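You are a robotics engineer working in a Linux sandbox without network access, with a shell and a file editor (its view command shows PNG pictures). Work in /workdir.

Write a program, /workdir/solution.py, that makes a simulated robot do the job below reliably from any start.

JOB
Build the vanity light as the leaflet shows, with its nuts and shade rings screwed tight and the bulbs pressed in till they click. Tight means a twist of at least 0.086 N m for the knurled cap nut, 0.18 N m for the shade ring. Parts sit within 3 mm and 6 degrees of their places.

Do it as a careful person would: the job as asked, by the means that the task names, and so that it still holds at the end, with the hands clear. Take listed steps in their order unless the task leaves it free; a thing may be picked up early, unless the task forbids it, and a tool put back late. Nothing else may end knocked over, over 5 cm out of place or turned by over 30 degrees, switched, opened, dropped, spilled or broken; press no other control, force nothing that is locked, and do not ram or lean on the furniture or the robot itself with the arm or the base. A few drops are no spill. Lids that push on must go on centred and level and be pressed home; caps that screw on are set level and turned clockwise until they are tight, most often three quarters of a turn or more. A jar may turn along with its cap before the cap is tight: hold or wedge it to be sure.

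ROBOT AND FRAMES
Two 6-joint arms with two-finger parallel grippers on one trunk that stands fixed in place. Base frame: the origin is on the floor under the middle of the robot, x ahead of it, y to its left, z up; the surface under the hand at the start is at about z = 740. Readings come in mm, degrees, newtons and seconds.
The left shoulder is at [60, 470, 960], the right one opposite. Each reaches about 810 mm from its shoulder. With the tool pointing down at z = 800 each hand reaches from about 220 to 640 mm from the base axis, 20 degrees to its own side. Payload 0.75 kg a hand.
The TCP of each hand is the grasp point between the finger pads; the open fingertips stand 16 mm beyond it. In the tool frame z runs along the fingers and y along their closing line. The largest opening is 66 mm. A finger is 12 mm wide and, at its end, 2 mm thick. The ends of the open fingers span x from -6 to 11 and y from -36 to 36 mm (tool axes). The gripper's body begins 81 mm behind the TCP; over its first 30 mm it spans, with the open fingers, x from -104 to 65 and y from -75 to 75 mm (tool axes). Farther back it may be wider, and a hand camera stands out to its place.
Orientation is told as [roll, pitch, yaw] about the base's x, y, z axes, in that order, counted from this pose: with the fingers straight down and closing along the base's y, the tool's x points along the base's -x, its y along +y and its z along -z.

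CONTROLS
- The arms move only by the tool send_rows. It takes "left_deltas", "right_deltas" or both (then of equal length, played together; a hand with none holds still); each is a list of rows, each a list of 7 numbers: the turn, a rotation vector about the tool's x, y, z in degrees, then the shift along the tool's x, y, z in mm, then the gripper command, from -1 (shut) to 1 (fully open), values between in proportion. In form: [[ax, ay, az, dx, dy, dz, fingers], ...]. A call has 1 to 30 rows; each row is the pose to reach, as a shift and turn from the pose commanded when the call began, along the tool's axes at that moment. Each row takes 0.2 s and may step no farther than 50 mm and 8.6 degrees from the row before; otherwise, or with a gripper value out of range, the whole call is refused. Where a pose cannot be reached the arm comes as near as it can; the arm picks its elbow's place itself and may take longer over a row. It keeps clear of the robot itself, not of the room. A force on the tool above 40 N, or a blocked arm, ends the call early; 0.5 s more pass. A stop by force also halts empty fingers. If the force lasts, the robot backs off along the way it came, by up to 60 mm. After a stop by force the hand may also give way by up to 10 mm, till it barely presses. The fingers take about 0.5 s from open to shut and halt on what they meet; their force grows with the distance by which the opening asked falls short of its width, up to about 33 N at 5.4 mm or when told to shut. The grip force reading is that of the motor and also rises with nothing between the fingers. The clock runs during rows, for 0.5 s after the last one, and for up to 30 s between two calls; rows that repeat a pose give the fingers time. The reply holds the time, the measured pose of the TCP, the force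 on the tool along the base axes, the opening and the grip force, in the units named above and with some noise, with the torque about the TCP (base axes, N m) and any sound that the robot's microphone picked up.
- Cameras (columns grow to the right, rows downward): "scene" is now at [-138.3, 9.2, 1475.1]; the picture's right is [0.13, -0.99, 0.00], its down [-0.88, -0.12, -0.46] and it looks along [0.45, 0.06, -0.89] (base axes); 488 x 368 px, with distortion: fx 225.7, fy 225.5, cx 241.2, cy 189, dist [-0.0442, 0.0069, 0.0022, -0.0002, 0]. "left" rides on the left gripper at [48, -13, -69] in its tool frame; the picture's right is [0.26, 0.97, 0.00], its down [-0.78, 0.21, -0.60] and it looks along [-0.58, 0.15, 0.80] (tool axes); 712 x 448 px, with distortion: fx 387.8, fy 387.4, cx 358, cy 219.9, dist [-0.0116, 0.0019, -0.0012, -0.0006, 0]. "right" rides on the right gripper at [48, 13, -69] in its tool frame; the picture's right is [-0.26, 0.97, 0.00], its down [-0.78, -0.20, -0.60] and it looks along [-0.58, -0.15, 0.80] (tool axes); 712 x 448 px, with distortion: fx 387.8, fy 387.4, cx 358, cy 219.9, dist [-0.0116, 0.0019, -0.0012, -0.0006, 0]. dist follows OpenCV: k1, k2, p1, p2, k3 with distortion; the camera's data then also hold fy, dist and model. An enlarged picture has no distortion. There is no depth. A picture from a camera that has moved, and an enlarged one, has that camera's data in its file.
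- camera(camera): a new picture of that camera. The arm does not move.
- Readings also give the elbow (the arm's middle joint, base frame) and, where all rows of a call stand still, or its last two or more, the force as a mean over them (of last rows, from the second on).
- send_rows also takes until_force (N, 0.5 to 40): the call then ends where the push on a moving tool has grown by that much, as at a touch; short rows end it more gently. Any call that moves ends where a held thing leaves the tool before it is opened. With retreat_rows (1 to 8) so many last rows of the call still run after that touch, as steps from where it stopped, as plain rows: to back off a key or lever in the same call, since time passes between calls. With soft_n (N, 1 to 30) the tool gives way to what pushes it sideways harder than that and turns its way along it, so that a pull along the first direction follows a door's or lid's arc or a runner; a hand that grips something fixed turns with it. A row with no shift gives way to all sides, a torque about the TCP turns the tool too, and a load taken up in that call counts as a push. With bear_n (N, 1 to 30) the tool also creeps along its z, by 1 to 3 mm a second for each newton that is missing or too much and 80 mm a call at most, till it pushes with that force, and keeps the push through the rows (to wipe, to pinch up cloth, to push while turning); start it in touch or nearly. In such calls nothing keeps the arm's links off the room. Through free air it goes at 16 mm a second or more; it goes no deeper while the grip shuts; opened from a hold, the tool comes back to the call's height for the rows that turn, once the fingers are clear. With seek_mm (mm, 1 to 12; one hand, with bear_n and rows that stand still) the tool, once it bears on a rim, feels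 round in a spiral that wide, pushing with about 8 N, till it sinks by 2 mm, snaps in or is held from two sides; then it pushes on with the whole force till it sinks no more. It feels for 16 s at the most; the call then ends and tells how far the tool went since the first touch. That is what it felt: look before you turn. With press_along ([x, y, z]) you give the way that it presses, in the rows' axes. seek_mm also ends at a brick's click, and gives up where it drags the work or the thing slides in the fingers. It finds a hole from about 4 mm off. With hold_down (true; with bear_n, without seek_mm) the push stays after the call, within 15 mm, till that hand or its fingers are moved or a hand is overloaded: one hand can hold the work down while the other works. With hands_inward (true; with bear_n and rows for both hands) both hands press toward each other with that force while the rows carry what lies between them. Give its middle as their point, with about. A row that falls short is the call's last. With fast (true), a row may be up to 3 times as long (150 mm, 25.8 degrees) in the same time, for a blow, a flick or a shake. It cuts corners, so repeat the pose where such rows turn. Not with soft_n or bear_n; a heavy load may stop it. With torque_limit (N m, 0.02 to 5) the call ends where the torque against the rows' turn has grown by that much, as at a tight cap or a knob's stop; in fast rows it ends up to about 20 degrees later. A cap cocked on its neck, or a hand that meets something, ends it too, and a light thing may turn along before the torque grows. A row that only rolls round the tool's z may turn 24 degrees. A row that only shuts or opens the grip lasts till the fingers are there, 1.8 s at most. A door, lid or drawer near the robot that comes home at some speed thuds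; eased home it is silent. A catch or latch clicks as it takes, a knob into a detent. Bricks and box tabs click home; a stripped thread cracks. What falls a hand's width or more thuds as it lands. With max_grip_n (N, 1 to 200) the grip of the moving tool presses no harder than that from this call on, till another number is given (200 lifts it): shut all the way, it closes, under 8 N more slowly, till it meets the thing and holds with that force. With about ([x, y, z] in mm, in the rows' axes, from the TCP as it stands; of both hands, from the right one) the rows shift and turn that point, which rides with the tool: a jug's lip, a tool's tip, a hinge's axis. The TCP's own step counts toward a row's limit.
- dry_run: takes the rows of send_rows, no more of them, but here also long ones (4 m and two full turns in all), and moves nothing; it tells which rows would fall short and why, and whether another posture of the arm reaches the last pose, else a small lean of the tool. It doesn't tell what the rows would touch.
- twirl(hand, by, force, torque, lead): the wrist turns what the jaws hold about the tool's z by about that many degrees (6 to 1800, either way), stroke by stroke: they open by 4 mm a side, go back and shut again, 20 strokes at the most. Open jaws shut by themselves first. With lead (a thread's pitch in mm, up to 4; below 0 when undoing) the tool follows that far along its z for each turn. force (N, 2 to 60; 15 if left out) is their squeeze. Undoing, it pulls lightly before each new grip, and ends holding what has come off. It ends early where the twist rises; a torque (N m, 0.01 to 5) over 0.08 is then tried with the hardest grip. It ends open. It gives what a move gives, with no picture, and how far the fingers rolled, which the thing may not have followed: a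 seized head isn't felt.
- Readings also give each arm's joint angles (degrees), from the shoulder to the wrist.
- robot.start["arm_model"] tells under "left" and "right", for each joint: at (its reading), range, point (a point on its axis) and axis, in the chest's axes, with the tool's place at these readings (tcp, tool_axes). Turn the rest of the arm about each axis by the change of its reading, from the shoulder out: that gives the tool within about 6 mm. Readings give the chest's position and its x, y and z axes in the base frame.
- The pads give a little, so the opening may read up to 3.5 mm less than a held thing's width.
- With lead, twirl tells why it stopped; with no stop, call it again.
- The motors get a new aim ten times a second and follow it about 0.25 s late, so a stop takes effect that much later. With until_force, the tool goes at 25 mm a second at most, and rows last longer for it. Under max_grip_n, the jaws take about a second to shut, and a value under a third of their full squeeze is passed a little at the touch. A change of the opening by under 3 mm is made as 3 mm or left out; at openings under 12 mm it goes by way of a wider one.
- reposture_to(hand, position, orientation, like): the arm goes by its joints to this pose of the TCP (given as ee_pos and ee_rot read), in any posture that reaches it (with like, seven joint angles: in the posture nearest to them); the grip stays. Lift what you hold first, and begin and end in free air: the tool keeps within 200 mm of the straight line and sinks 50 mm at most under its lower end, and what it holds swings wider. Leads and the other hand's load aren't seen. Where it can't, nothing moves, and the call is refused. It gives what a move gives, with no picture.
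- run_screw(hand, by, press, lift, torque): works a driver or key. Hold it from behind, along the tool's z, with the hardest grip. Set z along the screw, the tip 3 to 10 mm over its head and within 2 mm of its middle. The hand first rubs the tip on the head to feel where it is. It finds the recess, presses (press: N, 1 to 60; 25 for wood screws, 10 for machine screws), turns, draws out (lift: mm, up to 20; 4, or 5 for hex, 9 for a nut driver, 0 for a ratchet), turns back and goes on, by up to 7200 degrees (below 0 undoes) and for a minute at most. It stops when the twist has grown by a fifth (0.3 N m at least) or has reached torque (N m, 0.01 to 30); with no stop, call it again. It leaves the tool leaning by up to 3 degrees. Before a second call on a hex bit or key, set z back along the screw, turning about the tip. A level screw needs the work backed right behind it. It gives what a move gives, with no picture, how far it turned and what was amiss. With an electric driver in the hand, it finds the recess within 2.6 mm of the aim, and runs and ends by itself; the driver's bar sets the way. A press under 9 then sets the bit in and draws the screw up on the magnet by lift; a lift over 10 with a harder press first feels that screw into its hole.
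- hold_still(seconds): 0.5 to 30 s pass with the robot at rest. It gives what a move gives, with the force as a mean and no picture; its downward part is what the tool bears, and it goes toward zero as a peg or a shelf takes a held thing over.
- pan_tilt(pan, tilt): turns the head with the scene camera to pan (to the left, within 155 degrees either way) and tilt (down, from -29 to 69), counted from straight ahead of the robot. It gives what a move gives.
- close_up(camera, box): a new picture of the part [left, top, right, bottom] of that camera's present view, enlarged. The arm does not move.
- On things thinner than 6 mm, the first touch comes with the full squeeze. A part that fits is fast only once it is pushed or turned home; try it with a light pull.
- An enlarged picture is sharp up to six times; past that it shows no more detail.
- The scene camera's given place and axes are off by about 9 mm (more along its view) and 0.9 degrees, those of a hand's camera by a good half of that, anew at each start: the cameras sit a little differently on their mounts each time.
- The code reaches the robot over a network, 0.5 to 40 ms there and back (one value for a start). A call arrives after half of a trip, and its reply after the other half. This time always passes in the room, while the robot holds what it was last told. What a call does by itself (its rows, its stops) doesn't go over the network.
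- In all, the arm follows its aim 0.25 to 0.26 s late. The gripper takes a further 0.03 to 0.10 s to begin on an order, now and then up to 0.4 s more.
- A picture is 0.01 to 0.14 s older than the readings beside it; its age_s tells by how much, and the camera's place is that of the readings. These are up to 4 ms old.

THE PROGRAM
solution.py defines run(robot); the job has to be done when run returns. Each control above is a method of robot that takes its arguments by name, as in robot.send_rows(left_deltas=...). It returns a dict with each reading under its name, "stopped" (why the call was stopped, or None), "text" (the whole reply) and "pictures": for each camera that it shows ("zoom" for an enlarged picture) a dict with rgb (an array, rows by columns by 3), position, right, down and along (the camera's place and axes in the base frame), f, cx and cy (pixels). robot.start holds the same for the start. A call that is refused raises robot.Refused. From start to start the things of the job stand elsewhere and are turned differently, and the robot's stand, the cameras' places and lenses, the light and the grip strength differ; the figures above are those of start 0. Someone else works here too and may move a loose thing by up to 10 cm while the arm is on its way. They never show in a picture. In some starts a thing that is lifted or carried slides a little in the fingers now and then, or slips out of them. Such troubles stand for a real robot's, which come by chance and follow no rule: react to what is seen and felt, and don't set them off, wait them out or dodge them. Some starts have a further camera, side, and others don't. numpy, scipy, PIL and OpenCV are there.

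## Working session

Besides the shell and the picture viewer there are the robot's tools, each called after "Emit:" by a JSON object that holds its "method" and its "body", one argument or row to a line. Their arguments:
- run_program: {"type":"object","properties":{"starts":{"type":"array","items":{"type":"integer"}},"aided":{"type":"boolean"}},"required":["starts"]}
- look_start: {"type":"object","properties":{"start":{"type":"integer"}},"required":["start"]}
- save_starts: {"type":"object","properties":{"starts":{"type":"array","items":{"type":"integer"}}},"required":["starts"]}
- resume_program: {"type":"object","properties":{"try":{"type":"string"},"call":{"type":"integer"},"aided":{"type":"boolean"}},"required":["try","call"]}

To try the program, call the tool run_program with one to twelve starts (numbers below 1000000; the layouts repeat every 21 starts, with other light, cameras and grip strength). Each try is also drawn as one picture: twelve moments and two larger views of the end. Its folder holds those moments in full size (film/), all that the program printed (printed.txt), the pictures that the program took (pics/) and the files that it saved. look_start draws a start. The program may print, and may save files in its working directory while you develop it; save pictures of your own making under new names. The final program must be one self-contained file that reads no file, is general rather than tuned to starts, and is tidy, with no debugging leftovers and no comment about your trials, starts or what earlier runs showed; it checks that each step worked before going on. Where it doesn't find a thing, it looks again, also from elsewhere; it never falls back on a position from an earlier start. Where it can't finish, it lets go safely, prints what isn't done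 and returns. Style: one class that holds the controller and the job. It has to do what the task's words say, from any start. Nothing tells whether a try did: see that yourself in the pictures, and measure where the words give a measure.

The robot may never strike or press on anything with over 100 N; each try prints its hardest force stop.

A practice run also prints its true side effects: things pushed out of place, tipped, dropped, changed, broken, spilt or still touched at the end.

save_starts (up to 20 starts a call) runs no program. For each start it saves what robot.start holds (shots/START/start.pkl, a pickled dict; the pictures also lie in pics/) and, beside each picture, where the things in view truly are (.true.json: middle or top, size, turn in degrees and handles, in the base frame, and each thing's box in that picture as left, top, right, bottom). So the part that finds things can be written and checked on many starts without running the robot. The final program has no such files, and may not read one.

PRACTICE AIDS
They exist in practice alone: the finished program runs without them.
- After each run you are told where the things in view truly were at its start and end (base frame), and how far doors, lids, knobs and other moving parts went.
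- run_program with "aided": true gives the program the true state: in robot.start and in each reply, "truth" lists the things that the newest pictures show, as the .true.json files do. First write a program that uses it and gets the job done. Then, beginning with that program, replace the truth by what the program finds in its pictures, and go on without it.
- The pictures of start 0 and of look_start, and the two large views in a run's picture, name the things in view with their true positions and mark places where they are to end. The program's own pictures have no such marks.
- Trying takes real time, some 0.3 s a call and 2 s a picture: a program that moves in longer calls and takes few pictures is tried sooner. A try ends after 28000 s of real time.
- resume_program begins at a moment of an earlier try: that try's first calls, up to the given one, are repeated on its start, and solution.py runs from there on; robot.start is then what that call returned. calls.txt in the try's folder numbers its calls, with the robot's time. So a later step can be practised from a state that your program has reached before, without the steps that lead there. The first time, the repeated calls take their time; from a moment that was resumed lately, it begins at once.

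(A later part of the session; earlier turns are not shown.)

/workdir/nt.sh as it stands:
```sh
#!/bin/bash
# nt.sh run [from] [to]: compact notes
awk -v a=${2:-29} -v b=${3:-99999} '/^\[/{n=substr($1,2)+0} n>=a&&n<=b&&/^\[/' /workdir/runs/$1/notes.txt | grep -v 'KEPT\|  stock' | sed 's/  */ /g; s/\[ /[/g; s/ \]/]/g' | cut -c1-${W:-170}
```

```bash
cd /workdir && W=150 ./nt.sh 019_start23 30 | grep -v 'settle\|hidden' | cut -d' ' -f1,3- | awk 'NR<=130'
```

```text
[30 mount 0.87
[30 mount 0.81
[30 calib 0.87 n410 chi 0 [0.57 4.49 0.81 -0.73 0.09 0.] fixture [1.13 6.5 0.04]
[30 calib 0.81 n190 chi 3 [15.72 0.21 -1.04 0.18 0.09 0.08] fixture [-0.01 -10.99 -3.23]
[30 calib 0.80 n142 chi 3 [-1.78 -10.19 -3.2 2.01 2.87 1.05] fixture [1.61 -0.45 0.13]
[30 PICK bar left cost 0.5 grip 0 [328.17 200.14 748.66] lean 0 d 379 q456 [-0. 39. 41.] to 0.0
[33 calib 0.75 n389 chi 4 [-1.26 2.69 -2.35 -0.22 -0.21 -0.47] fixture [-1.4 2.47 0.09]
[33 part 0.85 0.85 n404 [-1.17 2.05 0.51] axis [0. -0. 1.] z 749.2
[36 gap 55.6 high -0.8
[37 DELIVER bar cost 0.3 0.0 lean 1 d 463 q456 [0. 51. 53.]
[39 load 0.89 n538 [-0.35 -0.02 -0.65 0.33 -0.07 0.02] at [-2.38 -0.03 20.51] gap 55.6
[39 calib 0.74 n167 chi 3 [-0.76 -2.21 1.09 0.01 0.11 0.26] fixture [1.5 -1.48 -0.26]
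[42 lower to 53.5: 51.8 [0.78 0.01] [0.1, -0.6, 0.6]
[43 lower to 43.5: 41.5 [-0.91 0.82] [1.3, -0.2, 1.7]
[44 lower to 15.0: 15.8 [-0.9 1.42] [-1.6, 0.9, 10.6]
[47 calib 0.81 n496 chi 2 [-0.17 0.28 0.99 0.13 0.12 0.12] fixture [-0.03 -0.05 0.03]
[47 seat 0.61 0.72 n319 [-0.49 -0.1 15.64] tilt 1.4 want 16.0
[47 TRUE [442.0, 201.0, 776.0] tilt 0 est-true [2.3 1.2 -0.4]
[47 PICK nut right cost 8.7 grip 2 [424.24 -169.61 748.95] lean 10 d 439 q456 [3. 37. -1.] to [333.45 -0.41]
[50 part 0.79 0.79 n55 [-1.88 -3.44 1.89] axis [0. -0. 1.] z 750.8
[52 gap 16.4 high 1.7
[53 DELIVER nut cost 8.5 [333.45 -0.41] lean 11 d 509 q456 [4. 47. -2.]
[55 load 0.80 n49 [0.08 0.05 -0.98 -0.36 -0.88 0.09] at [6.58 0.03 21.17] gap 16.2
[56 put down [0.46 1.71 3.14 0.41 -0.03 0.05]
[58 PICK nut left cost 0.3 grip 2 [333.91 1.3 749.] lean 10 d 507 q456 [-0. 46. -3.] to 70.0
[61 part 0.64 0.64 n56 [-0.88 5.44 0.94] axis [-0. 0.01 1.] z 749.9
[63 gap 16.6 high 0.1
[64 DELIVER nut cost 0.2 70.0 lean 10 d 399 q456 [-1. 37. 1.]
[66 load 0.85 n42 [0.09 -0.09 -0.29 -0.34 -0.41 0.06] at [3.83 -0.09 20.73] gap 16.6
[66 calib 0.68 n190 chi 3 [-0.53 -0.58 -0.86 0.06 0.19 0.27] fixture [0.27 -0.5 0.02]
[70 lower to 42.0: 43.9 [0.76 69.76] [-2.0, 1.7, 6.8]
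[74 calib 0.77 n157 chi 1 [0.37 -0.7 0.07 -0.03 -0.21 -0.11] fixture [0.09 -0.05 -0.04]
[74 POST nut 70.0 left lean 0 d 434 q456 [-0. 51. -160.]
[76 grip 17.2 [-1.06 0.73 46.1] twist 0.020 turned 0
[77 grip 17.0 [-2.21 -0.07 45.41] twist 0.040 turned 295
[79 grip 16.9 [-1.8 0.71 46.22] twist -0.010 turned 295
[80 grip 16.6 [-1.95 0.17 46.02] twist 0.060 turned 588
[82 grip 17.2 [-2.36 1.13 46.23] twist 0.010 turned 588
[83 grip 17.2 [-2.54 -0.05 45.92] twist 0.020 turned 882
[85 grip 16.9 [-1.73 0.59 46.42] twist -0.000 turned 882
[86 grip 16.6 [-1.69 0.39 46.32] twist 0.029 turned 1176
[88 grip 17.2 [-1.3 0.21 46.62] twist 0.039 turned 1176
[89 grip 17.2 [-1.49 0.5 46.52] twist -0.030 turned 1469
[91 grip 16.6 [-1.32 0.03 46.92] twist 0.009 turned 1469
[92 grip 16.6 [-1.29 0.27 46.52] twist 0.010 turned 1763
[94 grip 17.2 [-1.48 0.05 47.32] twist 0.029 turned 1763
[95 grip 17.2 [-1.52 0.49 47.43] twist 0.010 turned 2057
[97 grip 16.8 [-1.57 0.2 47.52] twist 0.000 turned 2057
[98 STOPPED send_rows stopped in row 15 (left hand): the torque grew by the amount asked; the commanded pose is now the measured one
[98 grip 17.0 [-1.72 0.76 47.43] twist -0.001 turned 2197
[104 calib 0.74 n310 chi 1 [-1.59 0.87 0.11 0.01 0.05 0.32] fixture [-1.11 0.86 0.29]
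[104 POST nut 70.0 left lean 0 d 436 q456 [-0. 51. -25.]
[106 grip 16.2 [3.78 -0.52 42.47] twist 0.069 turned 2197
[107 grip 16.2 [3.77 -0.71 42.47] twist 0.160 turned 2197
[108 grip 16.2 [3.65 -1.07 42.47] twist 0.250 turned 2197
[110 PICK nut right cost 8.7 grip 2 [387.15 -161.07 749.08] lean 10 d 416 q456 [2. 34. 4.] to [333.63 -0.64]
[115 part 0.86 0.86 n56 [-1.29 -3.68 1.68] axis [-0. -0. 1.] z 750.8
[117 gap 16.2 high 1.7
[118 DELIVER nut cost 8.5 [333.63 -0.64] lean 10 d 510 q456 [3. 48. -2.]
[120 load 0.82 n43 [-0.19 -0.08 -1.23 0.09 -0.75 -0.01] at [5.18 -0.08 21.14] gap 16.2
[121 put down [0.2 0.57 2.8 0.22 -0.09 0.07]
[123 PICK nut left cost 0.3 grip 2 [333.83 -0.07 749.] lean 10 d 508 q456 [-1. 47. -4.] to -70.0
[126 part 0.60 0.60 n56 [-0.6 4.24 0.46] axis [-0. 0.01 1.] z 749.5
[128 gap 16.6 high -1.1
[129 DELIVER nut cost 0.2 -70.0 lean 10 d 478 q456 [-0. 47. -5.]
[131 load 0.79 n47 [0.23 -0.25 -0.84 0.27 -0.94 -0.05] at [5.13 -0.26 18.74] gap 16.6
[131 calib 0.66 n224 chi 3 [-0.15 -0.07 -0.96 0.16 0.34 0.27] fixture [-0.1 -0.05 0.19]
[136 lower to 42.0: 44.2 [-0.67 -69.85] [0.0, 0.7, 12.6]
[140 calib 0.82 n131 chi 2 [-0.27 -0.54 0.81 0.02 -0.32 0.06] fixture [-0.19 -0.37 0.05]
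[140 POST nut -70.0 left lean 0 d 513 q456 [-0. 63. -160.]
[144 grip 17.2 [-1.17 2.02 44.78] twist 0.032 turned 0
[145 grip 17.0 [-2.61 0.14 44.57] twist 0.070 turned 294
[147 grip 16.6 [-1.21 0.63 45.08] twist -0.029 turned 294
[148 grip 16.1 [-2.04 0.17 44.77] twist 0.070 turned 588
[150 grip 17.2 [-1.81 0.53 44.78] twist 0.000 turned 588
[151 grip 17.2 [-1.85 0.44 44.27] twist -0.011 turned 883
[153 grip 16.2 [-1.9 0.93 44.07] twist -0.030 turned 883
[154 grip 16.1 [-1.82 0.33 43.37] twist 0.019 turned 1176
[156 grip 17.3 [-1.59 0.7 43.67] twist -0.029 turned 1176
[157 grip 17.2 [-1.75 0.44 43.47] twist 0.031 turned 1470
[159 grip 16.6 [-1.69 0.31 44.27] twist 0.008 turned 1470
[160 grip 16.6 [-1.75 0.3 43.86] twist 0.029 turned 1763
[162 grip 17.3 [-1.79 0.18 43.46] twist 0.001 turned 1763
[163 grip 17.3 [-1.85 0.37 43.26] twist -0.031 turned 2057
[165 grip 16.6 [-1.77 0.51 43.47] twist 0.049 turned 2057
[166 STOPPED send_rows stopped in row 14 (left hand): the torque grew by the amount asked; the commanded pose is now the measured one
[166 grip 16.6 [-0.91 0.2 43.27] twist -0.050 turned 2189
[172 calib 0.80 n247 chi 1 [-1.58 0.11 -0.04 0.22 0.07 -0.38] fixture [-0.95 0.13 -0.37]
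[172 POST nut -70.0 left lean 0 d 515 q456 [-0. 63. -25.]
[174 grip 16.5 [4.1 -1.41 43.3] twist 0.022 turned 2189
[175 grip 16.5 [4.11 -1.67 43.3] twist 0.210 turned 2189
[176 grip 16.5 [3.88 -1.94 43.3] twist 0.230 turned 2189
[178 PICK cup left cost 3.2 grip 5 [301.37 -110.43 750.48] lean 27 d 535 q456 [18. 37. 142.] to 140.0
[180 part 0.88 0.88 n192 [5.44 -0.4 -0.61] axis [-0.01 0.01 1.] z 749.9
[181 > send_rows left hand out of reach, approached as far as the arm can: row 2 (row 2: the arm would meet the robot's body; short by 12.0 mm 
[184 gap 0.0 high 15.5
[186 HITCH the fingers missed the cup
[186 PICK cup left cost 4.9 grip 4 [306.81 -110.83 749.87] lean 21 d 556 q456 [-2. 45. 1.] to -140.0
[188 part 0.83 0.83 n195 [0.71 0.06 0.26] axis [0. 0.01 1.] z 750.1
[192 gap 0.0 high 14.7
[194 HITCH the fingers missed the cup
[194 PICK cup right cost 5.3 grip 7 [343.45 -220.69 748.91] lean 35 d 502 q456 [-1. 87. -5.] to -140.0
[199 part 0.77 0.77 n218 [-2.02 -2.71 2.77] axis [0. 0.01 1.] z 751.7
[201 gap 52.6 high -4.0
[202 DELIVER cup cost 3.9 -140.0 lean 35 d 544 q456 [-26. 36. -132.]
[204 load 0.75 n305 [0.79 -0.2 -0.84 0.53 -0.15 0.35] at [-0.62 -0.21 18.26] gap 52.6
[204 calib 0.75 n322 chi 2 [0.93 -5.19 3.32 -0.42 -0.17 -0.34] fixture [-1.79 -2.63 -0.44]
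[207 lower to 74.0: 74.1 [-0.65 -140.44] [-0.6, -1.7, 2.3]
[208 lower to 64.0: 63.3 [-0.33 -140.17] [-5.3, -10.2, 1.2]
[209 lower to 37.0: 39.4 [-0.42 -140.72] [-1.7, -0.8, 5.6]
[212 calib 0.71 n308 chi 3 [-0.27 0.11 1.21 -0.22 0.26 -0.04] fixture [-0.2 0.49 -0.03]
[212 seat 0.55 0.55 n157 [-0.49 -0.25 39.16] tilt 1.8 want 38.0
[212 TRUE [441.0, 60.0, 796.0] tilt 0 est-true [-0. -0.3 0.9]
[215 calib 0.84 n194 chi 1 [0.46 0.33 0.99 -0.12 0.12 -0.1] fixture [0.54 0.02 -0.09]
[215 POST cup -140.0 left lean 0 d 572 q456 [-0. 80. -0.]
[220 pushed to 67.9 want 55.5 [-7.7, 6.9, 0.9]
[221 HITCH the cup is stuck on its socket
[223 calib 0.85 n189 chi 0 [0.02 0.01 0.35 -0.11 0.06 0.05] fixture [-0.07 -0.03 0.02]
[223 POST cup -140.0 left lean 0 d 567 q456 [-0. 78. 89.]
[228 pushed to 78.9 want 55.5 [0.3, -0.8, 16.1]
[229 HITCH the cup is stuck on its socket
[231 calib 0.77 n171 chi 0 [0.01 0.2 0.13 -0.11 -0.05 -0.01] fixture [-0.01 0.13 0.01]
[231 POST cup -140.0 left lean 0 d 570 q456 [-0. 79. 45.]
[236 pushed to 67.3 want 55.5 [-2.3, 3.0, 3.7]
[237 HITCH the cup is stuck on its socket
[239 calib 0.84 n314 chi 1 [-1.13 0.34 0.07 -0.14 -0.17 0.02] fixture [-0.93 0.33 -0.]
[239 POST cup -140.0 left lean 0 d 570 q456 [-0. 79. -45.]
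[244 pushed to 71.0 want 55.5 [2.6, -4.3, 7.1]
[245 HITCH the cup is stuck on its socket
[247 calib 0.83 n178 chi 2 [-0.98 0.02 0.24 0. 0.03 -0.58] fixture [0.01 0. -0.39]
```

```bash
cd /workdir && grep -h 'out of reach' runs/019_start*/notes.txt | cut -c1-420; for s in 24 30 31; do echo == $s; W=150 ./nt.sh 019_start$s 30 | grep -v 'settle\|hidden\|  grip\|] grip\|calib' | cut -d' ' -f1,3- | awk '/PICK gasket/{f=1} f' | head -75; done
```

```text
[181 294.9]    > send_rows left hand out of reach, approached as far as the arm can: row 2 (row 2: the arm would meet the robot's body; short by 12.0 mm and 0.0 degrees)
== 24
[271 PICK gasket left cost 1.3 grip 4 [619.51 306.32 757.1] lean 20 d 515 q456 [-2. 37. 9.] to 0.0
[273 part 0.78 0.78 n185 [-2.12 1.35 0.93] axis [-0. 0. 1.] z 758.0
[275 felt 49.6 z 758.5
[278 gap 48.6 high 2.3
[279 STOPPED send_rows stopped in row 5 (left hand): the held thing left the tool; the commanded pose is now the measured one
[280 FORGET gasket [617.89 309.69 770.52]
[280 TRUE [608.0, 288.0, 760.0] tilt 21 est-true [9.9 21.7 12.5]
[280 HITCH the gasket slipped out of the fingers
[280 SEARCH gasket [617.89 309.69 770.52] 0
[284 seat 0.00 0.00 n0 [0. -0. 55.5] tilt 0.0 want 55.5
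[284 TRUE [623.0, 145.0, 759.0] tilt 0 est-true [-134.1 -183. 47.5]
[284 seat 0.00 0.00 n0 [0. -0. 55.5] tilt 0.0 want 55.5
[284 TRUE [623.0, 145.0, 759.0] tilt 0 est-true [-134.5 -43. 47.5]
[284 seat 0.02 0.49 n16 [1.53 0.84 59.39] tilt 0.4 want 55.5
[284 TRUE [608.0, 288.0, 760.0] tilt 21 est-true [-118.4 -45.1 50.4]
[284 SEARCH gasket [617.89 309.69 770.52] 0.7
[286 seat 0.00 0.00 n0 [0. -0. 55.5] tilt 0.0 want 55.5
[286 TRUE [623.0, 145.0, 759.0] tilt 0 est-true [-134.1 -183. 47.5]
[286 seat 0.00 0.00 n0 [0. -0. 55.5] tilt 0.0 want 55.5
[286 TRUE [623.0, 145.0, 759.0] tilt 0 est-true [-134.5 -43. 47.5]
[286 seat 0.00 0.00 n0 [0. 0. 55.5] tilt 0.0 want 55.5
[286 TRUE [608.0, 288.0, 760.0] tilt 21 est-true [-120. -46. 46.5]
[286 SEARCH gasket [617.89 309.69 770.52] -0.7
[288 seat 0.00 0.00 n0 [0. 0. 55.5] tilt 0.0 want 55.5
[288 TRUE [623.0, 145.0, 759.0] tilt 0 est-true [-134.1 -183. 47.5]
[288 seat 0.00 0.00 n0 [-0. 0. 55.5] tilt 0.0 want 55.5
[288 TRUE [623.0, 145.0, 759.0] tilt 0 est-true [-134.4 -43. 47.5]
[288 seat 0.11 0.41 n72 [-1.01 2.01 58.69] tilt 1.9 want 55.5
[288 TRUE [608.0, 288.0, 760.0] tilt 21 est-true [-120.7 -43.9 49.7]
[288 SEARCH gasket [659.63 221.82 749.] 0
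[290 seat 0.00 0.00 n0 [0. 0. 55.5] tilt 0.0 want 55.5
[290 TRUE [623.0, 145.0, 759.0] tilt 0 est-true [-134. -183.1 47.5]
[290 seat 0.11 0.47 n38 [1.91 0.67 54.73] tilt 2.7 want 55.5
[290 TRUE [623.0, 145.0, 759.0] tilt 0 est-true [-132.5 -42.3 46.7]
[290 seat 0.30 0.52 n35 [-0.81 1.46 66.17] tilt 29.8 want 55.5
[290 TRUE [608.0, 288.0, 760.0] tilt 21 est-true [-119.8 -45.3 56.9]
[290 SEARCH gasket [659.73 461.82 749.] 0
[292 seat 0.00 0.00 n0 [0. 0. 55.5] tilt 0.0 want 55.5
[292 TRUE [623.0, 145.0, 759.0] tilt 0 est-true [-134. -183.1 47.5]
[292 seat 0.00 0.00 n0 [0. -0. 55.5] tilt 0.0 want 55.5
[292 TRUE [623.0, 145.0, 759.0] tilt 0 est-true [-134.3 -43.1 47.5]
[292 seat 0.00 0.00 n0 [0. -0. 55.5] tilt 0.0 want 55.5
[292 TRUE [608.0, 288.0, 760.0] tilt 21 est-true [-119.7 -46.1 46.5]
[292 SEARCH gasket [379.63 221.93 749.] 0
[294 seat 0.15 0.33 n44 [-0.22 -0.03 57.71] tilt 1.1 want 55.5
[294 TRUE [623.0, 145.0, 759.0] tilt 0 est-true [-134.3 -183. 49.7]
[294 seat 0.26 0.61 n33 [0.19 0.6 51.97] tilt 2.7 want 55.5
[294 TRUE [623.0, 145.0, 759.0] tilt 0 est-true [-134.3 -42.4 44.]
[294 seat 0.26 0.49 n40 [-0.46 0.76 52.35] tilt 2.6 want 55.5
[294 TRUE [608.0, 288.0, 760.0] tilt 21 est-true [-120.3 -45.3 43.3]
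[294 SEARCH gasket [379.73 461.93 749.] 0
[296 seat 0.00 0.00 n0 [0. -0. 55.5] tilt 0.0 want 55.5
[296 TRUE [623.0, 145.0, 759.0] tilt 0 est-true [-134. -183. 47.5]
[296 seat 0.00 0.00 n0 [0. -0. 55.5] tilt 0.0 want 55.5
[296 TRUE [623.0, 145.0, 759.0] tilt 0 est-true [-134.4 -43. 47.5]
[296 seat 0.00 0.00 n0 [0. 0. 55.5] tilt 0.0 want 55.5
[296 TRUE [608.0, 288.0, 760.0] tilt 21 est-true [-119.7 -46. 46.5]
[296 SEARCH gasket [659.54 -18.18 749.] 0
[301 seat 0.26 0.58 n34 [0.41 -1.59 54.81] tilt 1.5 want 55.5
[301 TRUE [623.0, 145.0, 759.0] tilt 0 est-true [-133.7 -184.9 46.8]
[301 seat 0.00 0.00 n0 [-0. 0. 55.5] tilt 0.0 want 55.5
[301 TRUE [623.0, 145.0, 759.0] tilt 0 est-true [-134.4 -43.2 47.5]
[301 seat 0.00 0.00 n0 [0. 0. 55.5] tilt 0.0 want 55.5
[301 TRUE [608.0, 288.0, 760.0] tilt 21 est-true [-119.8 -46.2 46.5]
[301 SEARCH gasket [659.82 701.82 749.] 0
[304 seat 0.00 0.00 n0 [-0. 0. 55.5] tilt 0.0 want 55.5
[304 TRUE [623.0, 145.0, 759.0] tilt 0 est-true [-134.1 -183.2 47.5]
[304 seat 0.00 0.00 n0 [-0. 0. 55.5] tilt 0.0 want 55.5
[304 TRUE [623.0, 145.0, 759.0] tilt 0 est-true [-134.4 -43.2 47.5]
[304 seat 0.00 0.00 n0 [0. 0. 55.5] tilt 0.0 want 55.5
[304 TRUE [608.0, 288.0, 760.0] tilt 21 est-true [-119.8 -46.2 46.5]
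[304 SEARCH gasket [379.54 -18.07 749.] 0
[307 PICK gasket left cost 1.7 grip 4 [619.58 226.46 756.99] lean 20 d 543 q456 [2. 42. -2.] to 0.0
[310 part 0.79 0.79 n177 [-1.13 0.82 1.17] axis [-0.01 0. 1.] z 758.2
[312 felt 49.6 z 758.3
== 30
[248 PICK gasket left cost 0.6 grip 2 [628.61 420.54 756.95] lean 10 d 538 q456 [3. 55. -10.] to 140.0
[250 part 0.73 0.73 n156 [-1.46 0.13 1.16] axis [-0.01 -0. 1.] z 758.1
[252 gap 48.0 high -1.2
[253 DELIVER gasket cost 0.2 140.0 lean 10 d 430 q456 [0. 46. 1.]
[255 load 0.67 n248 [-1.18 -0.27 3.75 -1.52 0.76 2.34] at [5.11 -0.27 17.51] gap 23.7
[257 lower to 79.5: 81.9 [1.13 139.78] [-0.7, 0.2, 8.7]
[262 seat 0.70 0.70 n133 [0.31 0.46 74.2] tilt 30.8 want 55.5
[262 TRUE [495.0, 341.0, 823.0] tilt 32 est-true [6.1 12.1 1.9]
[264 POST gasket 140.0 left lean 0 d 471 q456 [2. 64. -0.]
[268 pushed to 75.1 want 59.5 [1.0, -1.3, 18.9]
[269 HITCH the gasket is stuck on its socket
[271 POST gasket 140.0 left lean 0 d 466 q456 [2. 63. 89.]
[273 STOPPED send_rows stopped in row 5 (left hand): the force on the tool passed its limit at 44 N (the readings are from after the stop); the
[273 pushed to 66.5 want 59.5 [-1.9, 0.2, -4.5]
[274 HITCH the gasket is stuck on its socket
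[278 POST gasket 140.0 left lean 0 d 469 q456 [2. 63. 45.]
[280 pushed to 59.7 want 59.5 [1.5, 0.4, 7.2]
[281 PICK gasket left cost 1.3 grip 4 [630.56 340.73 756.83] lean 20 d 519 q456 [-2. 40. 7.] to 0.0
[283 part 0.78 0.78 n150 [-1.03 0.06 1.12] axis [-0.01 0.01 1.] z 757.9
[285 felt 49.6 z 758.7
[288 felt 0.0 z 768.9
[291 felt 0.0 z 767.6
[294 felt 0.0 z 765.7
[297 felt 8.0 z 765.9
[300 felt 8.0 z 765.4
[303 gap 7.0 high 5.2
[305 HITCH the fingers missed the gasket
[305 PICK gasket left cost 1.7 grip 4 [631.88 260.9 756.98] lean 20 d 542 q456 [2. 45. -5.] to 0.0
[307 part 0.76 0.76 n158 [-0.31 -0.49 1.05] axis [-0.01 0. 1.] z 758.0
[309 felt 49.6 z 758.6
[312 felt 49.6 z 757.9
[315 gap 49.3 high -1.3
[316 DELIVER gasket cost 0.7 0.0 lean 20 d 453 q456 [2. 39. -6.]
[318 load 0.67 n247 [1.78 -0.33 5.96 0.46 5.41 4.44] at [7.48 -0.33 20.29] gap 23.4
[322 lower to 79.5: 80.6 [0.09 -0.25] [1.8, -0.8, 3.3]
[327 seat 0.71 0.77 n96 [-0.12 -0.14 72.68] tilt 24.5 want 55.5
[327 TRUE [493.0, 198.0, 823.0] tilt 25 est-true [10.2 12.9 0.5]
[329 POST gasket 0.0 left lean 0 d 528 q456 [1. 72. -0.]
[331 pushed to 74.0 want 59.5 [-0.8, -0.9, 18.9]
[332 HITCH the gasket is stuck on its socket
[334 POST gasket 0.0 left lean 0 d 523 q456 [1. 71. 89.]
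[339 pushed to 59.5 want 59.5 [1.6, -1.1, 8.7]
[340 PICK gasket left cost 5.1 grip 6 [629.75 340.43 757.95] lean 29 d 508 q456 [-31. 39. 63.] to -140.0
[342 part 0.34 0.34 n189 [1.06 -10.55 1.4] axis [-0. 0.01 1.] z 759.4
[342 FORGET gasket [629.75 340.43 757.95]
[342 TRUE [629.0, 301.0, 760.0] tilt 20 est-true [0.7 39.4 -0.1]
[342 HITCH the gasket is not where it was
[342 SEARCH gasket [629.75 340.43 757.95] 0
[344 seat 0.00 0.00 n0 [-0. 0. 55.5] tilt 0.0 want 55.5
[344 TRUE [492.0, 200.0, 807.0] tilt 0 est-true [15.2 -127.9 -0.5]
[344 SEARCH gasket [629.75 340.43 757.95] 0.7
[346 seat 0.00 0.00 n0 [-0. 0. 55.5] tilt 0.0 want 55.5
[346 TRUE [492.0, 200.0, 807.0] tilt 0 est-true [15.2 -127.9 -0.5]
[346 SEARCH gasket [629.75 340.43 757.95] -0.7
[348 seat 0.00 0.00 n0 [0. 0. 55.5] tilt 0.0 want 55.5
[348 TRUE [492.0, 200.0, 807.0] tilt 0 est-true [15.1 -127.5 -0.5]
[348 SEARCH gasket [670.56 335.26 749.] 0
[350 seat 0.00 0.00 n0 [0. 0. 55.5] tilt 0.0 want 55.5
[350 TRUE [492.0, 200.0, 807.0] tilt 0 est-true [15.1 -127.5 -0.5]
[350 SEARCH gasket [664.92 575.19 749.] 0
[352 seat 0.00 0.00 n0 [0. 0. 55.5] tilt 0.0 want 55.5
[352 TRUE [492.0, 200.0, 807.0] tilt 0 est-true [15.1 -127.5 -0.5]
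[352 SEARCH gasket [390.64 328.68 749.] 0
[354 seat 0.00 0.00 n0 [-0. -0. 55.5] tilt 0.0 want 55.5
[354 TRUE [492.0, 200.0, 807.0] tilt 0 est-true [14.7 -127.5 -0.5]
[354 SEARCH gasket [676.2 95.32 749.] 0
[356 seat 0.00 0.00 n0 [-0. 0. 55.5] tilt 0.0 want 55.5
[356 TRUE [492.0, 200.0, 807.0] tilt 0 est-true [15.2 -127.6 -0.5]
[356 SEARCH gasket [385. 568.61 749.] 0
[358 seat 0.00 0.00 n0 [-0. 0. 55.5] tilt 0.0 want 55.5
[358 TRUE [492.0, 200.0, 807.0] tilt 0 est-true [15.2 -127.6 -0.5]
[358 SEARCH gasket [396.28 88.75 749.] 0
[360 seat 0.27 0.54 n39 [-0.32 0.65 52.15] tilt 2.5 want 55.5
[360 TRUE [492.0, 200.0, 807.0] tilt 0 est-true [14.6 -126.9 -3.9]
[360 SEARCH gasket [659.28 815.12 749.] 0
== 31
[264 PICK gasket left cost 0.1 grip 0 [578.41 452.48 755.9] lean 0 d 525 q456 [-1. 63. -5.] to 0.0
[266 part 0.68 0.69 n184 [-1.08 -0.04 2.12] axis [-0.02 -0.01 1.] z 758.0
[268 gap 48.1 high -0.1
[269 DELIVER gasket cost 0.0 0.0 lean 0 d 458 q456 [-1. 61. -2.]
[271 load 0.67 n238 [0.43 -0.13 2.64 -2.74 1.37 0.66] at [4.86 -0.13 17.01] gap 23.5
[276 lower to 79.5: 81.7 [0.59 0.24] [1.0, -1.0, 8.5]
[281 seat 0.50 0.50 n123 [-2.77 1.39 63.45] tilt 2.6 want 55.5
[281 TRUE [442.0, 245.0, 824.0] tilt 43 est-true [3.7 5.5 -9.6]
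[283 POST gasket 0.0 left lean 0 d 462 q456 [-1. 63. -0.]
[286 pushed to 63.8 want 59.5 [-0.8, -0.3, 15.3]
[287 PICK gasket left cost 0.1 grip 0 [578.14 372.38 755.88] lean 1 d 535 q456 [-1. 65. -3.] to 140.0
[289 part 0.73 0.73 n187 [-0.21 0.06 2.06] axis [-0.03 -0.01 1.] z 757.9
[291 felt 49.7 z 755.1
[294 felt 49.7 z 757.4
[297 felt 49.7 z 758.6
[300 felt 49.5 z 760.4
[303 felt 0.0 z 764.7
[306 gap 30.1 high 5.2
[307 STOPPED send_rows stopped in row 7 (left hand): the held thing left the tool; the commanded pose is now the measured one
[308 FORGET gasket [578.06 374.37 771.94]
[308 TRUE [574.0, 376.0, 759.0] tilt 0 est-true [4. -1.6 14.9]
[308 HITCH the gasket slipped out of the fingers
[308 SEARCH gasket [578.06 374.37 771.94] 0
[312 PICK gasket left cost 0.1 grip 0 [579.14 374.42 757.71] lean 0 d 533 q456 [-1. 64. 7.] to 140.0
[314 part 0.77 0.77 n182 [-0.59 -0.55 -0.16] axis [-0.04 0.01 1.] z 757.6
[316 felt 49.7 z 753.5
[319 felt 49.7 z 753.3
[322 felt 49.5 z 755.0
[325 gap 49.2 high 2.1
[326 DELIVER gasket cost 0.0 140.0 lean 0 d 411 q456 [-1. 56. -4.]
[328 load 0.66 n230 [-0.82 -0.06 2.06 -1.57 1.52 0.51] at [1.87 -0.05 18.78] gap 23.7
[330 lower to 79.5: 80.7 [0.18 140.63] [3.1, 1.6, 6.2]
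[335 seat 0.60 0.60 n158 [-0.02 -0.76 72.61] tilt 31.2 want 55.5
[335 TRUE [444.0, 389.0, 823.0] tilt 32 est-true [5.3 -2.3 0.3]
[337 POST gasket 140.0 left lean 0 d 415 q456 [-0. 58. -0.]
[339 pushed to 65.9 want 59.5 [1.0, -0.5, 12.6]
[340 HITCH the gasket is stuck on its socket
[342 POST gasket 140.0 left lean 0 d 409 q456 [-1. 57. 89.]
[344 STOPPED send_rows stopped in row 5 (left hand): the force on the tool passed its limit at 60 N (the readings are from after the stop); the
[344 pushed to 83.3 want 59.5 [-4.6, 0.2, 5.3]
[345 HITCH the gasket is stuck on its socket
[349 POST gasket 140.0 left lean 0 d 413 q456 [-1. 58. 44.]
[352 pushed to 67.9 want 59.5 [0.0, 1.9, 22.6]
[353 HITCH the gasket is stuck on its socket
[355 POST gasket 140.0 left lean 0 d 413 q456 [-1. 58. -45.]
[357 pushed to 61.6 want 59.5 [1.5, -0.8, 8.3]
[358 PICK gasket left cost 0.3 grip 2 [577.85 292.46 755.65] lean 9 d 520 q456 [-2. 53. -1.] to -140.0
[360 part 0.70 0.70 n187 [-0.05 -0.32 2.12] axis [-0. -0. 1.] z 757.8
[362 felt 49.5 z 756.2
[365 felt 49.5 z 756.5
[368 felt 49.5 z 758.0
[371 felt 0.0 z 764.8
[374 gap 29.9 high 4.8
[375 STOPPED send_rows stopped in row 9 (left hand): the held thing left the tool; the commanded pose is now the measured one
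[376 FORGET gasket [578.32 290.4 778.75]
[376 TRUE [578.0, 318.0, 760.0] tilt 21 est-true [0.3 -27.6 20.8]
[376 HITCH the gasket slipped out of the fingers
[376 SEARCH gasket [578.32 290.4 778.75] 0
[380 seat 0.11 0.47 n21 [1.25 0.55 51.67] tilt 1.3 want 55.5
[380 TRUE [441.0, 245.0, 823.0] tilt 43 est-true [9.3 -135.9 -20.3]
[380 SEARCH gasket [578.32 290.4 778.75] 0.7
[382 seat 0.00 0.00 n0 [0. 0. 55.5] tilt 0.0 want 55.5
[382 TRUE [441.0, 245.0, 823.0] tilt 43 est-true [8.2 -136.8 -16.5]
[382 SEARCH gasket [578.32 290.4 778.75] -0.7
[384 seat 0.00 0.00 n0 [0. -0. 55.5] tilt 0.0 want 55.5
[384 TRUE [441.0, 245.0, 823.0] tilt 43 est-true [7.9 -136.6 -16.5]
[384 SEARCH gasket [617.55 367.63 749.] 0
[386 seat 0.00 0.00 n0 [0. -0. 55.5] tilt 0.0 want 55.5
[386 TRUE [441.0, 245.0, 823.0] tilt 43 est-true [7.9 -136.6 -16.5]
[386 SEARCH gasket [616.77 127.63 749.] 0
[388 seat 0.17 0.35 n64 [-0.04 1.5 57.46] tilt 2.1 want 55.5
[388 TRUE [441.0, 245.0, 823.0] tilt 43 est-true [7.6 -135. -14.5]
[388 SEARCH gasket [337.55 368.54 749.] 0
[390 seat 0.00 0.00 n0 [-0. 0. 55.5] tilt 0.0 want 55.5
[390 TRUE [441.0, 245.0, 823.0] tilt 43 est-true [7.5 -136.6 -16.5]
```

```bash
cd /workdir && ls runs | tr '\n' ' '; for r in runs/016_start* runs/017_start*; do r=${r#runs/}; echo == $r; W=130 ./nt.sh $r 0 | grep -v 'settle\|hidden\|calib' | cut -d' ' -f1,3- | awk '/PICK gasket/{f=1} f' | head -14; done
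```

```text
002_start1 003_start0 004_start0 005_start0 005_start11 005_start3 006_start0 006_start1 006_start10 006_start13 006_start18 006_start3 006_start5 006_start7 007_start0 008_start10 008_start11 008_start12 008_start13 008_start17 008_start19 008_start3 008_start4 008_start5 008_start6 008_start7 008_start9 009_start5 010_start5 011_start12 011_start5 012_start26 012_start47 012_start5 013_start26 013_start47 013_start5 014_start1 014_start9 015_start1 015_start9 016_start1 016_start4 016_start6 016_start9 017_start1 017_start10 017_start4 017_start7 018_start1 018_start10 018_start4 018_start6 018_start7 019_start21 019_start22 019_start23 019_start24 019_start25 019_start26 019_start27 019_start28 019_start29 019_start30 019_start31 019_start32 == 016_start1
[257 PICK gasket left cost 0.3 grip 2 [582.53 266.55 756.18] lean 10 d 529 q456 [2. 55. -0.] to 0.0
[259 part 0.79 0.79 n191 [-2.83 0.05 3.43] axis [-0. 0.01 1.] z 759.6
[259 TRUE [573.0, 275.0, 759.0] tilt 0 ft [757.0, 761.0] est-true [6.7 -8.4 2.6]
[261 pinch -0.045003929991935365 48.5 18.3
[265 pinch -0.951488267440709 44.5 0.1
[268 pinch -2.619814177764738 48.5 17.9
[272 pinch -0.4853558420212494 48.5 18.9
[276 pinch -1.9075808636949887 48.5 18.1
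[277 gap 62.6
[278 HITCH the fingers missed the gasket
[278 PICK gasket left cost 0.3 grip 2 [582.26 347.03 757.14] lean 10 d 506 q456 [2. 51. -3.] to 0.0
[280 part 0.78 0.78 n190 [-2.43 0.46 2.86] axis [0. 0. 1.] z 760.0
[280 TRUE [573.0, 355.0, 759.0] tilt 0 ft [757.0, 761.0] est-true [6.8 -7.5 3.]
[282 pinch 0.15023274599946035 43.0 1.4
== 016_start4
[126 PICK gasket left cost 0.2 grip 0 [577.5 355.24 756.32] lean 0 d 536 q456 [-2. 65. -2.] to 0.0
[128 part 0.81 0.81 n153 [-1.87 0.21 2.81] axis [0.01 0. 1.] z 759.1
[128 TRUE [573.0, 355.0, 759.0] tilt 0 ft [757.0, 761.0] est-true [2.6 0.5 2.1]
[130 pinch -0.2853082357535186 48.7 19.0
[134 pinch -0.6434708689914714 44.7 0.2
[137 pinch -1.1568346663309512 48.7 20.4
[141 pinch 0.6057270411322406 48.3 19.0
[145 pinch 0.26992409396700623 44.2 0.1
[146 gap 63.3
[147 HITCH the fingers missed the gasket
[147 PICK gasket left cost 0.4 grip 2 [574.52 274.94 757.4] lean 10 d 519 q456 [-2. 52. -0.] to 140.0
[149 part 0.75 0.75 n160 [0.32 0.65 1.44] axis [-0.01 -0. 1.] z 758.8
[149 TRUE [573.0, 275.0, 759.0] tilt 0 ft [757.0, 761.0] est-true [1.8 0.6 1.8]
[151 pinch -0.053511325737986226 48.9 19.3
== 016_start6
[130 PICK gasket left cost 0.5 grip 2 [622.13 395.83 757.] lean 10 d 537 q456 [-4. 53. 1.] to 140.0
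[132 part 0.76 0.76 n189 [-1.71 1.34 1.15] axis [0. 0. 1.] z 758.1
[132 TRUE [623.0, 405.0, 759.0] tilt 0 ft [757.0, 761.0] est-true [-2.6 -7.8 1.1]
[134 pinch -1.2564922923428412 49.7 29.0
[138 STOPPED send_rows stopped in row 1 (left hand): the held thing left the tool; the commanded pose is now the measured o
[138 HITCH a move was stopped: stopped in row 1 (left hand): the held thing left the tool; the commanded pose is now the me
[138 PICK gasket left cost 1.3 grip 4 [620.28 316.18 757.05] lean 20 d 515 q456 [-1. 38. -9.] to -140.0
[141 part 0.80 0.80 n176 [-3.02 -0.28 0.32] axis [-0. 0. 1.] z 757.4
[141 TRUE [623.0, 325.0, 759.0] tilt 0 ft [757.0, 761.0] est-true [-5.7 -9.1 0.4]
[143 STOPPED send_rows stopped in row 1 (left hand): the held thing left the tool; the commanded pose is now the measured o
[143 HITCH a move was stopped: stopped in row 1 (left hand): the held thing left the tool; the commanded pose is now the me
[143 PICK gasket left cost 1.5 grip 4 [619.09 236.38 757.07] lean 20 d 539 q456 [-2. 42. -5.] to -140.0
[146 part 0.77 0.77 n157 [-3.55 -0.42 -0.99] axis [-0.01 0. 1.] z 756.1
[146 TRUE [623.0, 245.0, 759.0] tilt 0 ft [757.0, 761.0] est-true [-7.5 -9. -0.9]
== 016_start9
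[256 PICK gasket left cost 0.5 grip 2 [624.97 405.02 756.96] lean 10 d 537 q456 [-0. 55. 3.] to 140.0
[258 part 0.74 0.74 n195 [-0.22 0.56 1.65] axis [0. -0. 1.] z 758.6
[258 TRUE [623.0, 405.0, 759.0] tilt 0 ft [757.0, 761.0] est-true [1.7 0.6 1.6]
[261 pinch -1.053549814494545 48.6 18.1
[265 pinch 1.4068344749516655 44.7 0.1
[268 pinch 0.8888378462511355 44.7 0.1
[271 pinch 0.403664452080875 48.6 18.2
[275 pinch 2.911390569958826 44.5 0.0
[276 gap 62.6
[277 HITCH the fingers missed the gasket
[277 PICK gasket left cost 1.3 grip 4 [626.08 324.53 757.15] lean 20 d 517 q456 [3. 40. -7.] to -140.0
[279 part 0.80 0.80 n195 [-1.14 0.81 0.75] axis [-0. 0. 1.] z 757.9
[279 TRUE [623.0, 325.0, 759.0] tilt 0 ft [757.0, 761.0] est-true [1.9 0.3 0.9]
[283 pinch 0.39980180980069235 47.4 14.3
== 017_start1
== 017_start10
== 017_start4
== 017_start7
```

```bash
cd /workdir && cat rp.py lg.py tr.py; ls old; grep -n "gasket" old/src_018/work.py | head -20; ls runs/019_start31/pics | sed -n 95,125p | tr '\n' ' '
```

```text
"""dev: replay of logged runs with lib.py"""
import pickle,json,glob,os,sys,time
from lib import *
from PIL import Image
np.set_printoptions(precision=2,suppress=True,linewidth=200)
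D6=np.array([1,1,1,57.3,57.3,57.3])
def fill(r): return {**r,'pictures':{c:{**p,'rgb':np.array(Image.open(p['file']).convert('RGB'))} for c,p in r['pictures'].items()}}
class Replay:
    class Refused(Exception): pass
    def __init__(self,run):
        self.run=run; s,self.log=pickle.load(open(f'/workdir/runs/{run}/log.pkl','rb')); self.n=0
        files=sorted(glob.glob(f'/workdir/runs/{run}/pics/*.png'),key=lambda f:int(os.path.basename(f).split('_')[0]))
        for c,p in s['pictures'].items(): p['file']=[f for f in files if f.endswith(f'_{c}.png')][0]
        files=[f for f in files if f not in [p['file'] for p in s['pictures'].values()]]
        self.start=fill(s)
        for l in self.log:
            for c,p in l[2]['pictures'].items():
                while not files[0].endswith(f'_{c}.png'): files.pop(0)
                p['file']=files.pop(0)
    def __getattr__(self,name):
        def call(**k):
            n,kk,r,st=self.log[self.n]; self.n+=1
            assert n==name,(self.n,n,name)
            return fill(r)
        return call
def views(run):
    """job and all views of a run, by call number"""
    R=Replay(run); job=VanityLight(R); V={}
    for i,(n,k,r,st) in enumerate(R.log):
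        if 'time_s' in r: job.take_readings(r)
        if n in('camera','close_up') and k['camera'] in('left','right'):
            R.n=i; arm=job.arms[k['camera']=='right']; V[i+1]=job.snap(arm,k.get('box')); V[i+1].zoom=n=='close_up'; V[i+1].n=i+1
    T={}
    for r in [R.start]+[l[2] for l in R.log]:
        for t in r.get('truth',[]): T[(t['name'],tuple(np.round(np.array(t['centre'])/4)))]=t
    return job,V,list(T.values())
def fixture_of(truth):
    g=np.mean([t['centre'] for t in truth if 'gasket' in t['name']],0); return pose([g[0]-130,g[1]-125,749])
def draw(view,solids,screens=(),scale=1,col=(0,255,0),img=None,spacing=4):
    if img is None: img=cv2.resize(view.rgb,None,fx=scale,fy=scale,interpolation=cv2.INTER_CUBIC)
    if solids:
        e=edges_of(view,solids,list(screens)+getattr(view,'screens',[]),spacing)
        for u in e.uv:
            p=np.round((u+0.5)*scale-0.5).astype(int); cv2.circle(img,tuple(map(int,p)),1 if scale>1.5 else 0,col,-1)
    return img
def crop(view,img,X,size,scale=1):
    u=((project(view,np.array(X,float))+.5)*scale).astype(int); p=np.pad(img,((size,size),(size,size),(0,0))); u=np.clip(u,0,np.array(img.shape[1::-1]))
    return p[u[1]+size//2:u[1]+size//2+size,u[0]+size//2:u[0]+size//2+size]
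def save(img,name='/workdir/m1.png'): Image.fromarray(img).save(name)
def grid(imgs,cols):
    h=max(i.shape[0] for i in imgs);w=max(i.shape[1] for i in imgs);rows=(len(imgs)+cols-1)//cols
    M=np.zeros((rows*h,cols*w,3),np.uint8)
    for k,i in enumerate(imgs): M[k//cols*h:k//cols*h+i.shape[0],k%cols*w:k%cols*w+i.shape[1]]=i
    return M
def state(run,n,cls=None):
    """the job as it was after call n, with a robot that replays the log from there"""
    R=Replay(run); R.n=n; cls=cls or VanityLight; job=cls.__new__(cls); vars(job).update(pickle.load(open(f'/workdir/runs/{run}/state_{n}.pkl','rb'))); job.robot=R; job.reply=R.log[n-1][2]; job.note=print
    return job
def view_at(job,n):
    """the view of call n (1-based)"""
    R=job.robot
    for l in R.log[:n]:
        if 'time_s' in l[2]: last=l[2]
    job.take_readings(last); R.n=n-1; k=R.log[n-1][1]; return job.snap(job.arms[k['camera']=='right'],k.get('box'))
"""lg.py run from to [arm]: log listing"""
import pickle,sys,numpy as np
np.set_printoptions(precision=2,suppress=True,linewidth=220)
s,log=pickle.load(open(f'runs/{sys.argv[1]}/log.pkl','rb')); a=sys.argv[4] if len(sys.argv)>4 else 'left'
base=int(open(f'runs/{sys.argv[1]}/notes.txt').readline().split()[0][1:]) if 'RESUME=' in open(f'runs/{sys.argv[1]}/solution.py').read() else 0
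for i,(n,k,r,st) in enumerate(log,1+base):
    if int(sys.argv[2])<=i<=int(sys.argv[3]) and 'time_s' in r:
        rows=k.get(a+'_deltas'); q=np.delete(r[a+'_joint angles'],2)
        print(i,r['time_s'],len(rows) if rows else n,np.array(rows[-1]).round(1) if rows else '',r[a+'_ee_pos'],r[a+'_ee_rot'],'q',q,'g',r[a+'_finger_gap'],r[a+'_grasp_force'],'F',r[a+'_force'],r[a+'_ft_torque'],(r['stopped'] or '')[:12])
"""tr.py run from to name x y: truth track of the thing nearest (x,y), with the tool's roll"""
import pickle,sys,numpy as np
s,log=pickle.load(open(f'runs/{sys.argv[1]}/log.pkl','rb')); p=np.array(list(map(float,sys.argv[5:7]))); out=[]
base=int(open(f'runs/{sys.argv[1]}/notes.txt').readline().split()[0][1:]) if 'RESUME=' in open(f'runs/{sys.argv[1]}/solution.py').read() else 0
for i,(n,k,r,st) in enumerate(log,1+base):
    L=[t for t in r.get('truth',[]) if sys.argv[4] in t['name']]
    if int(sys.argv[2])<=i<=int(sys.argv[3]) and L:
        t=min(L,key=lambda t:np.linalg.norm(p-t['centre'][:2])); out.append('%d: %s y%.0f t%d|%s'%(i,','.join('%.0f'%v for v in t['centre']),t['yaw'],t['tilt'],r.get('left_ee_rot',[0,0,''])[2]))
print('  '.join(out))
lib_a.py
lib_old.py
src_018
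src_a
38:        if part.kind == "gasket" and self.tool(arm)[2, 3] > T[2, 3] + 1:
47:        path = self.straight(arm, self.tool(arm, self.raised(arm, self.tool(arm), 22)), pace=0.05 if part.kind == "gasket" else 0.3)
125:        if slot.kind == "gasket":
179_left.json 179_left.png 188_left.json 188_left.png 224_left.json 224_left.png 234_left.json 234_left.png 240_left.json 240_left.png 249_left.json 249_left.png 254_left.json 254_left.png 259_left.json 259_left.png 264_left.json 264_left.png 272_left.json 272_left.png 277_right.json 277_right.png 282_right.json 282_right.png 289_left.json 289_left.png 294_left.json 294_left.png 301_left.json 301_left.png 304_left.json 
```

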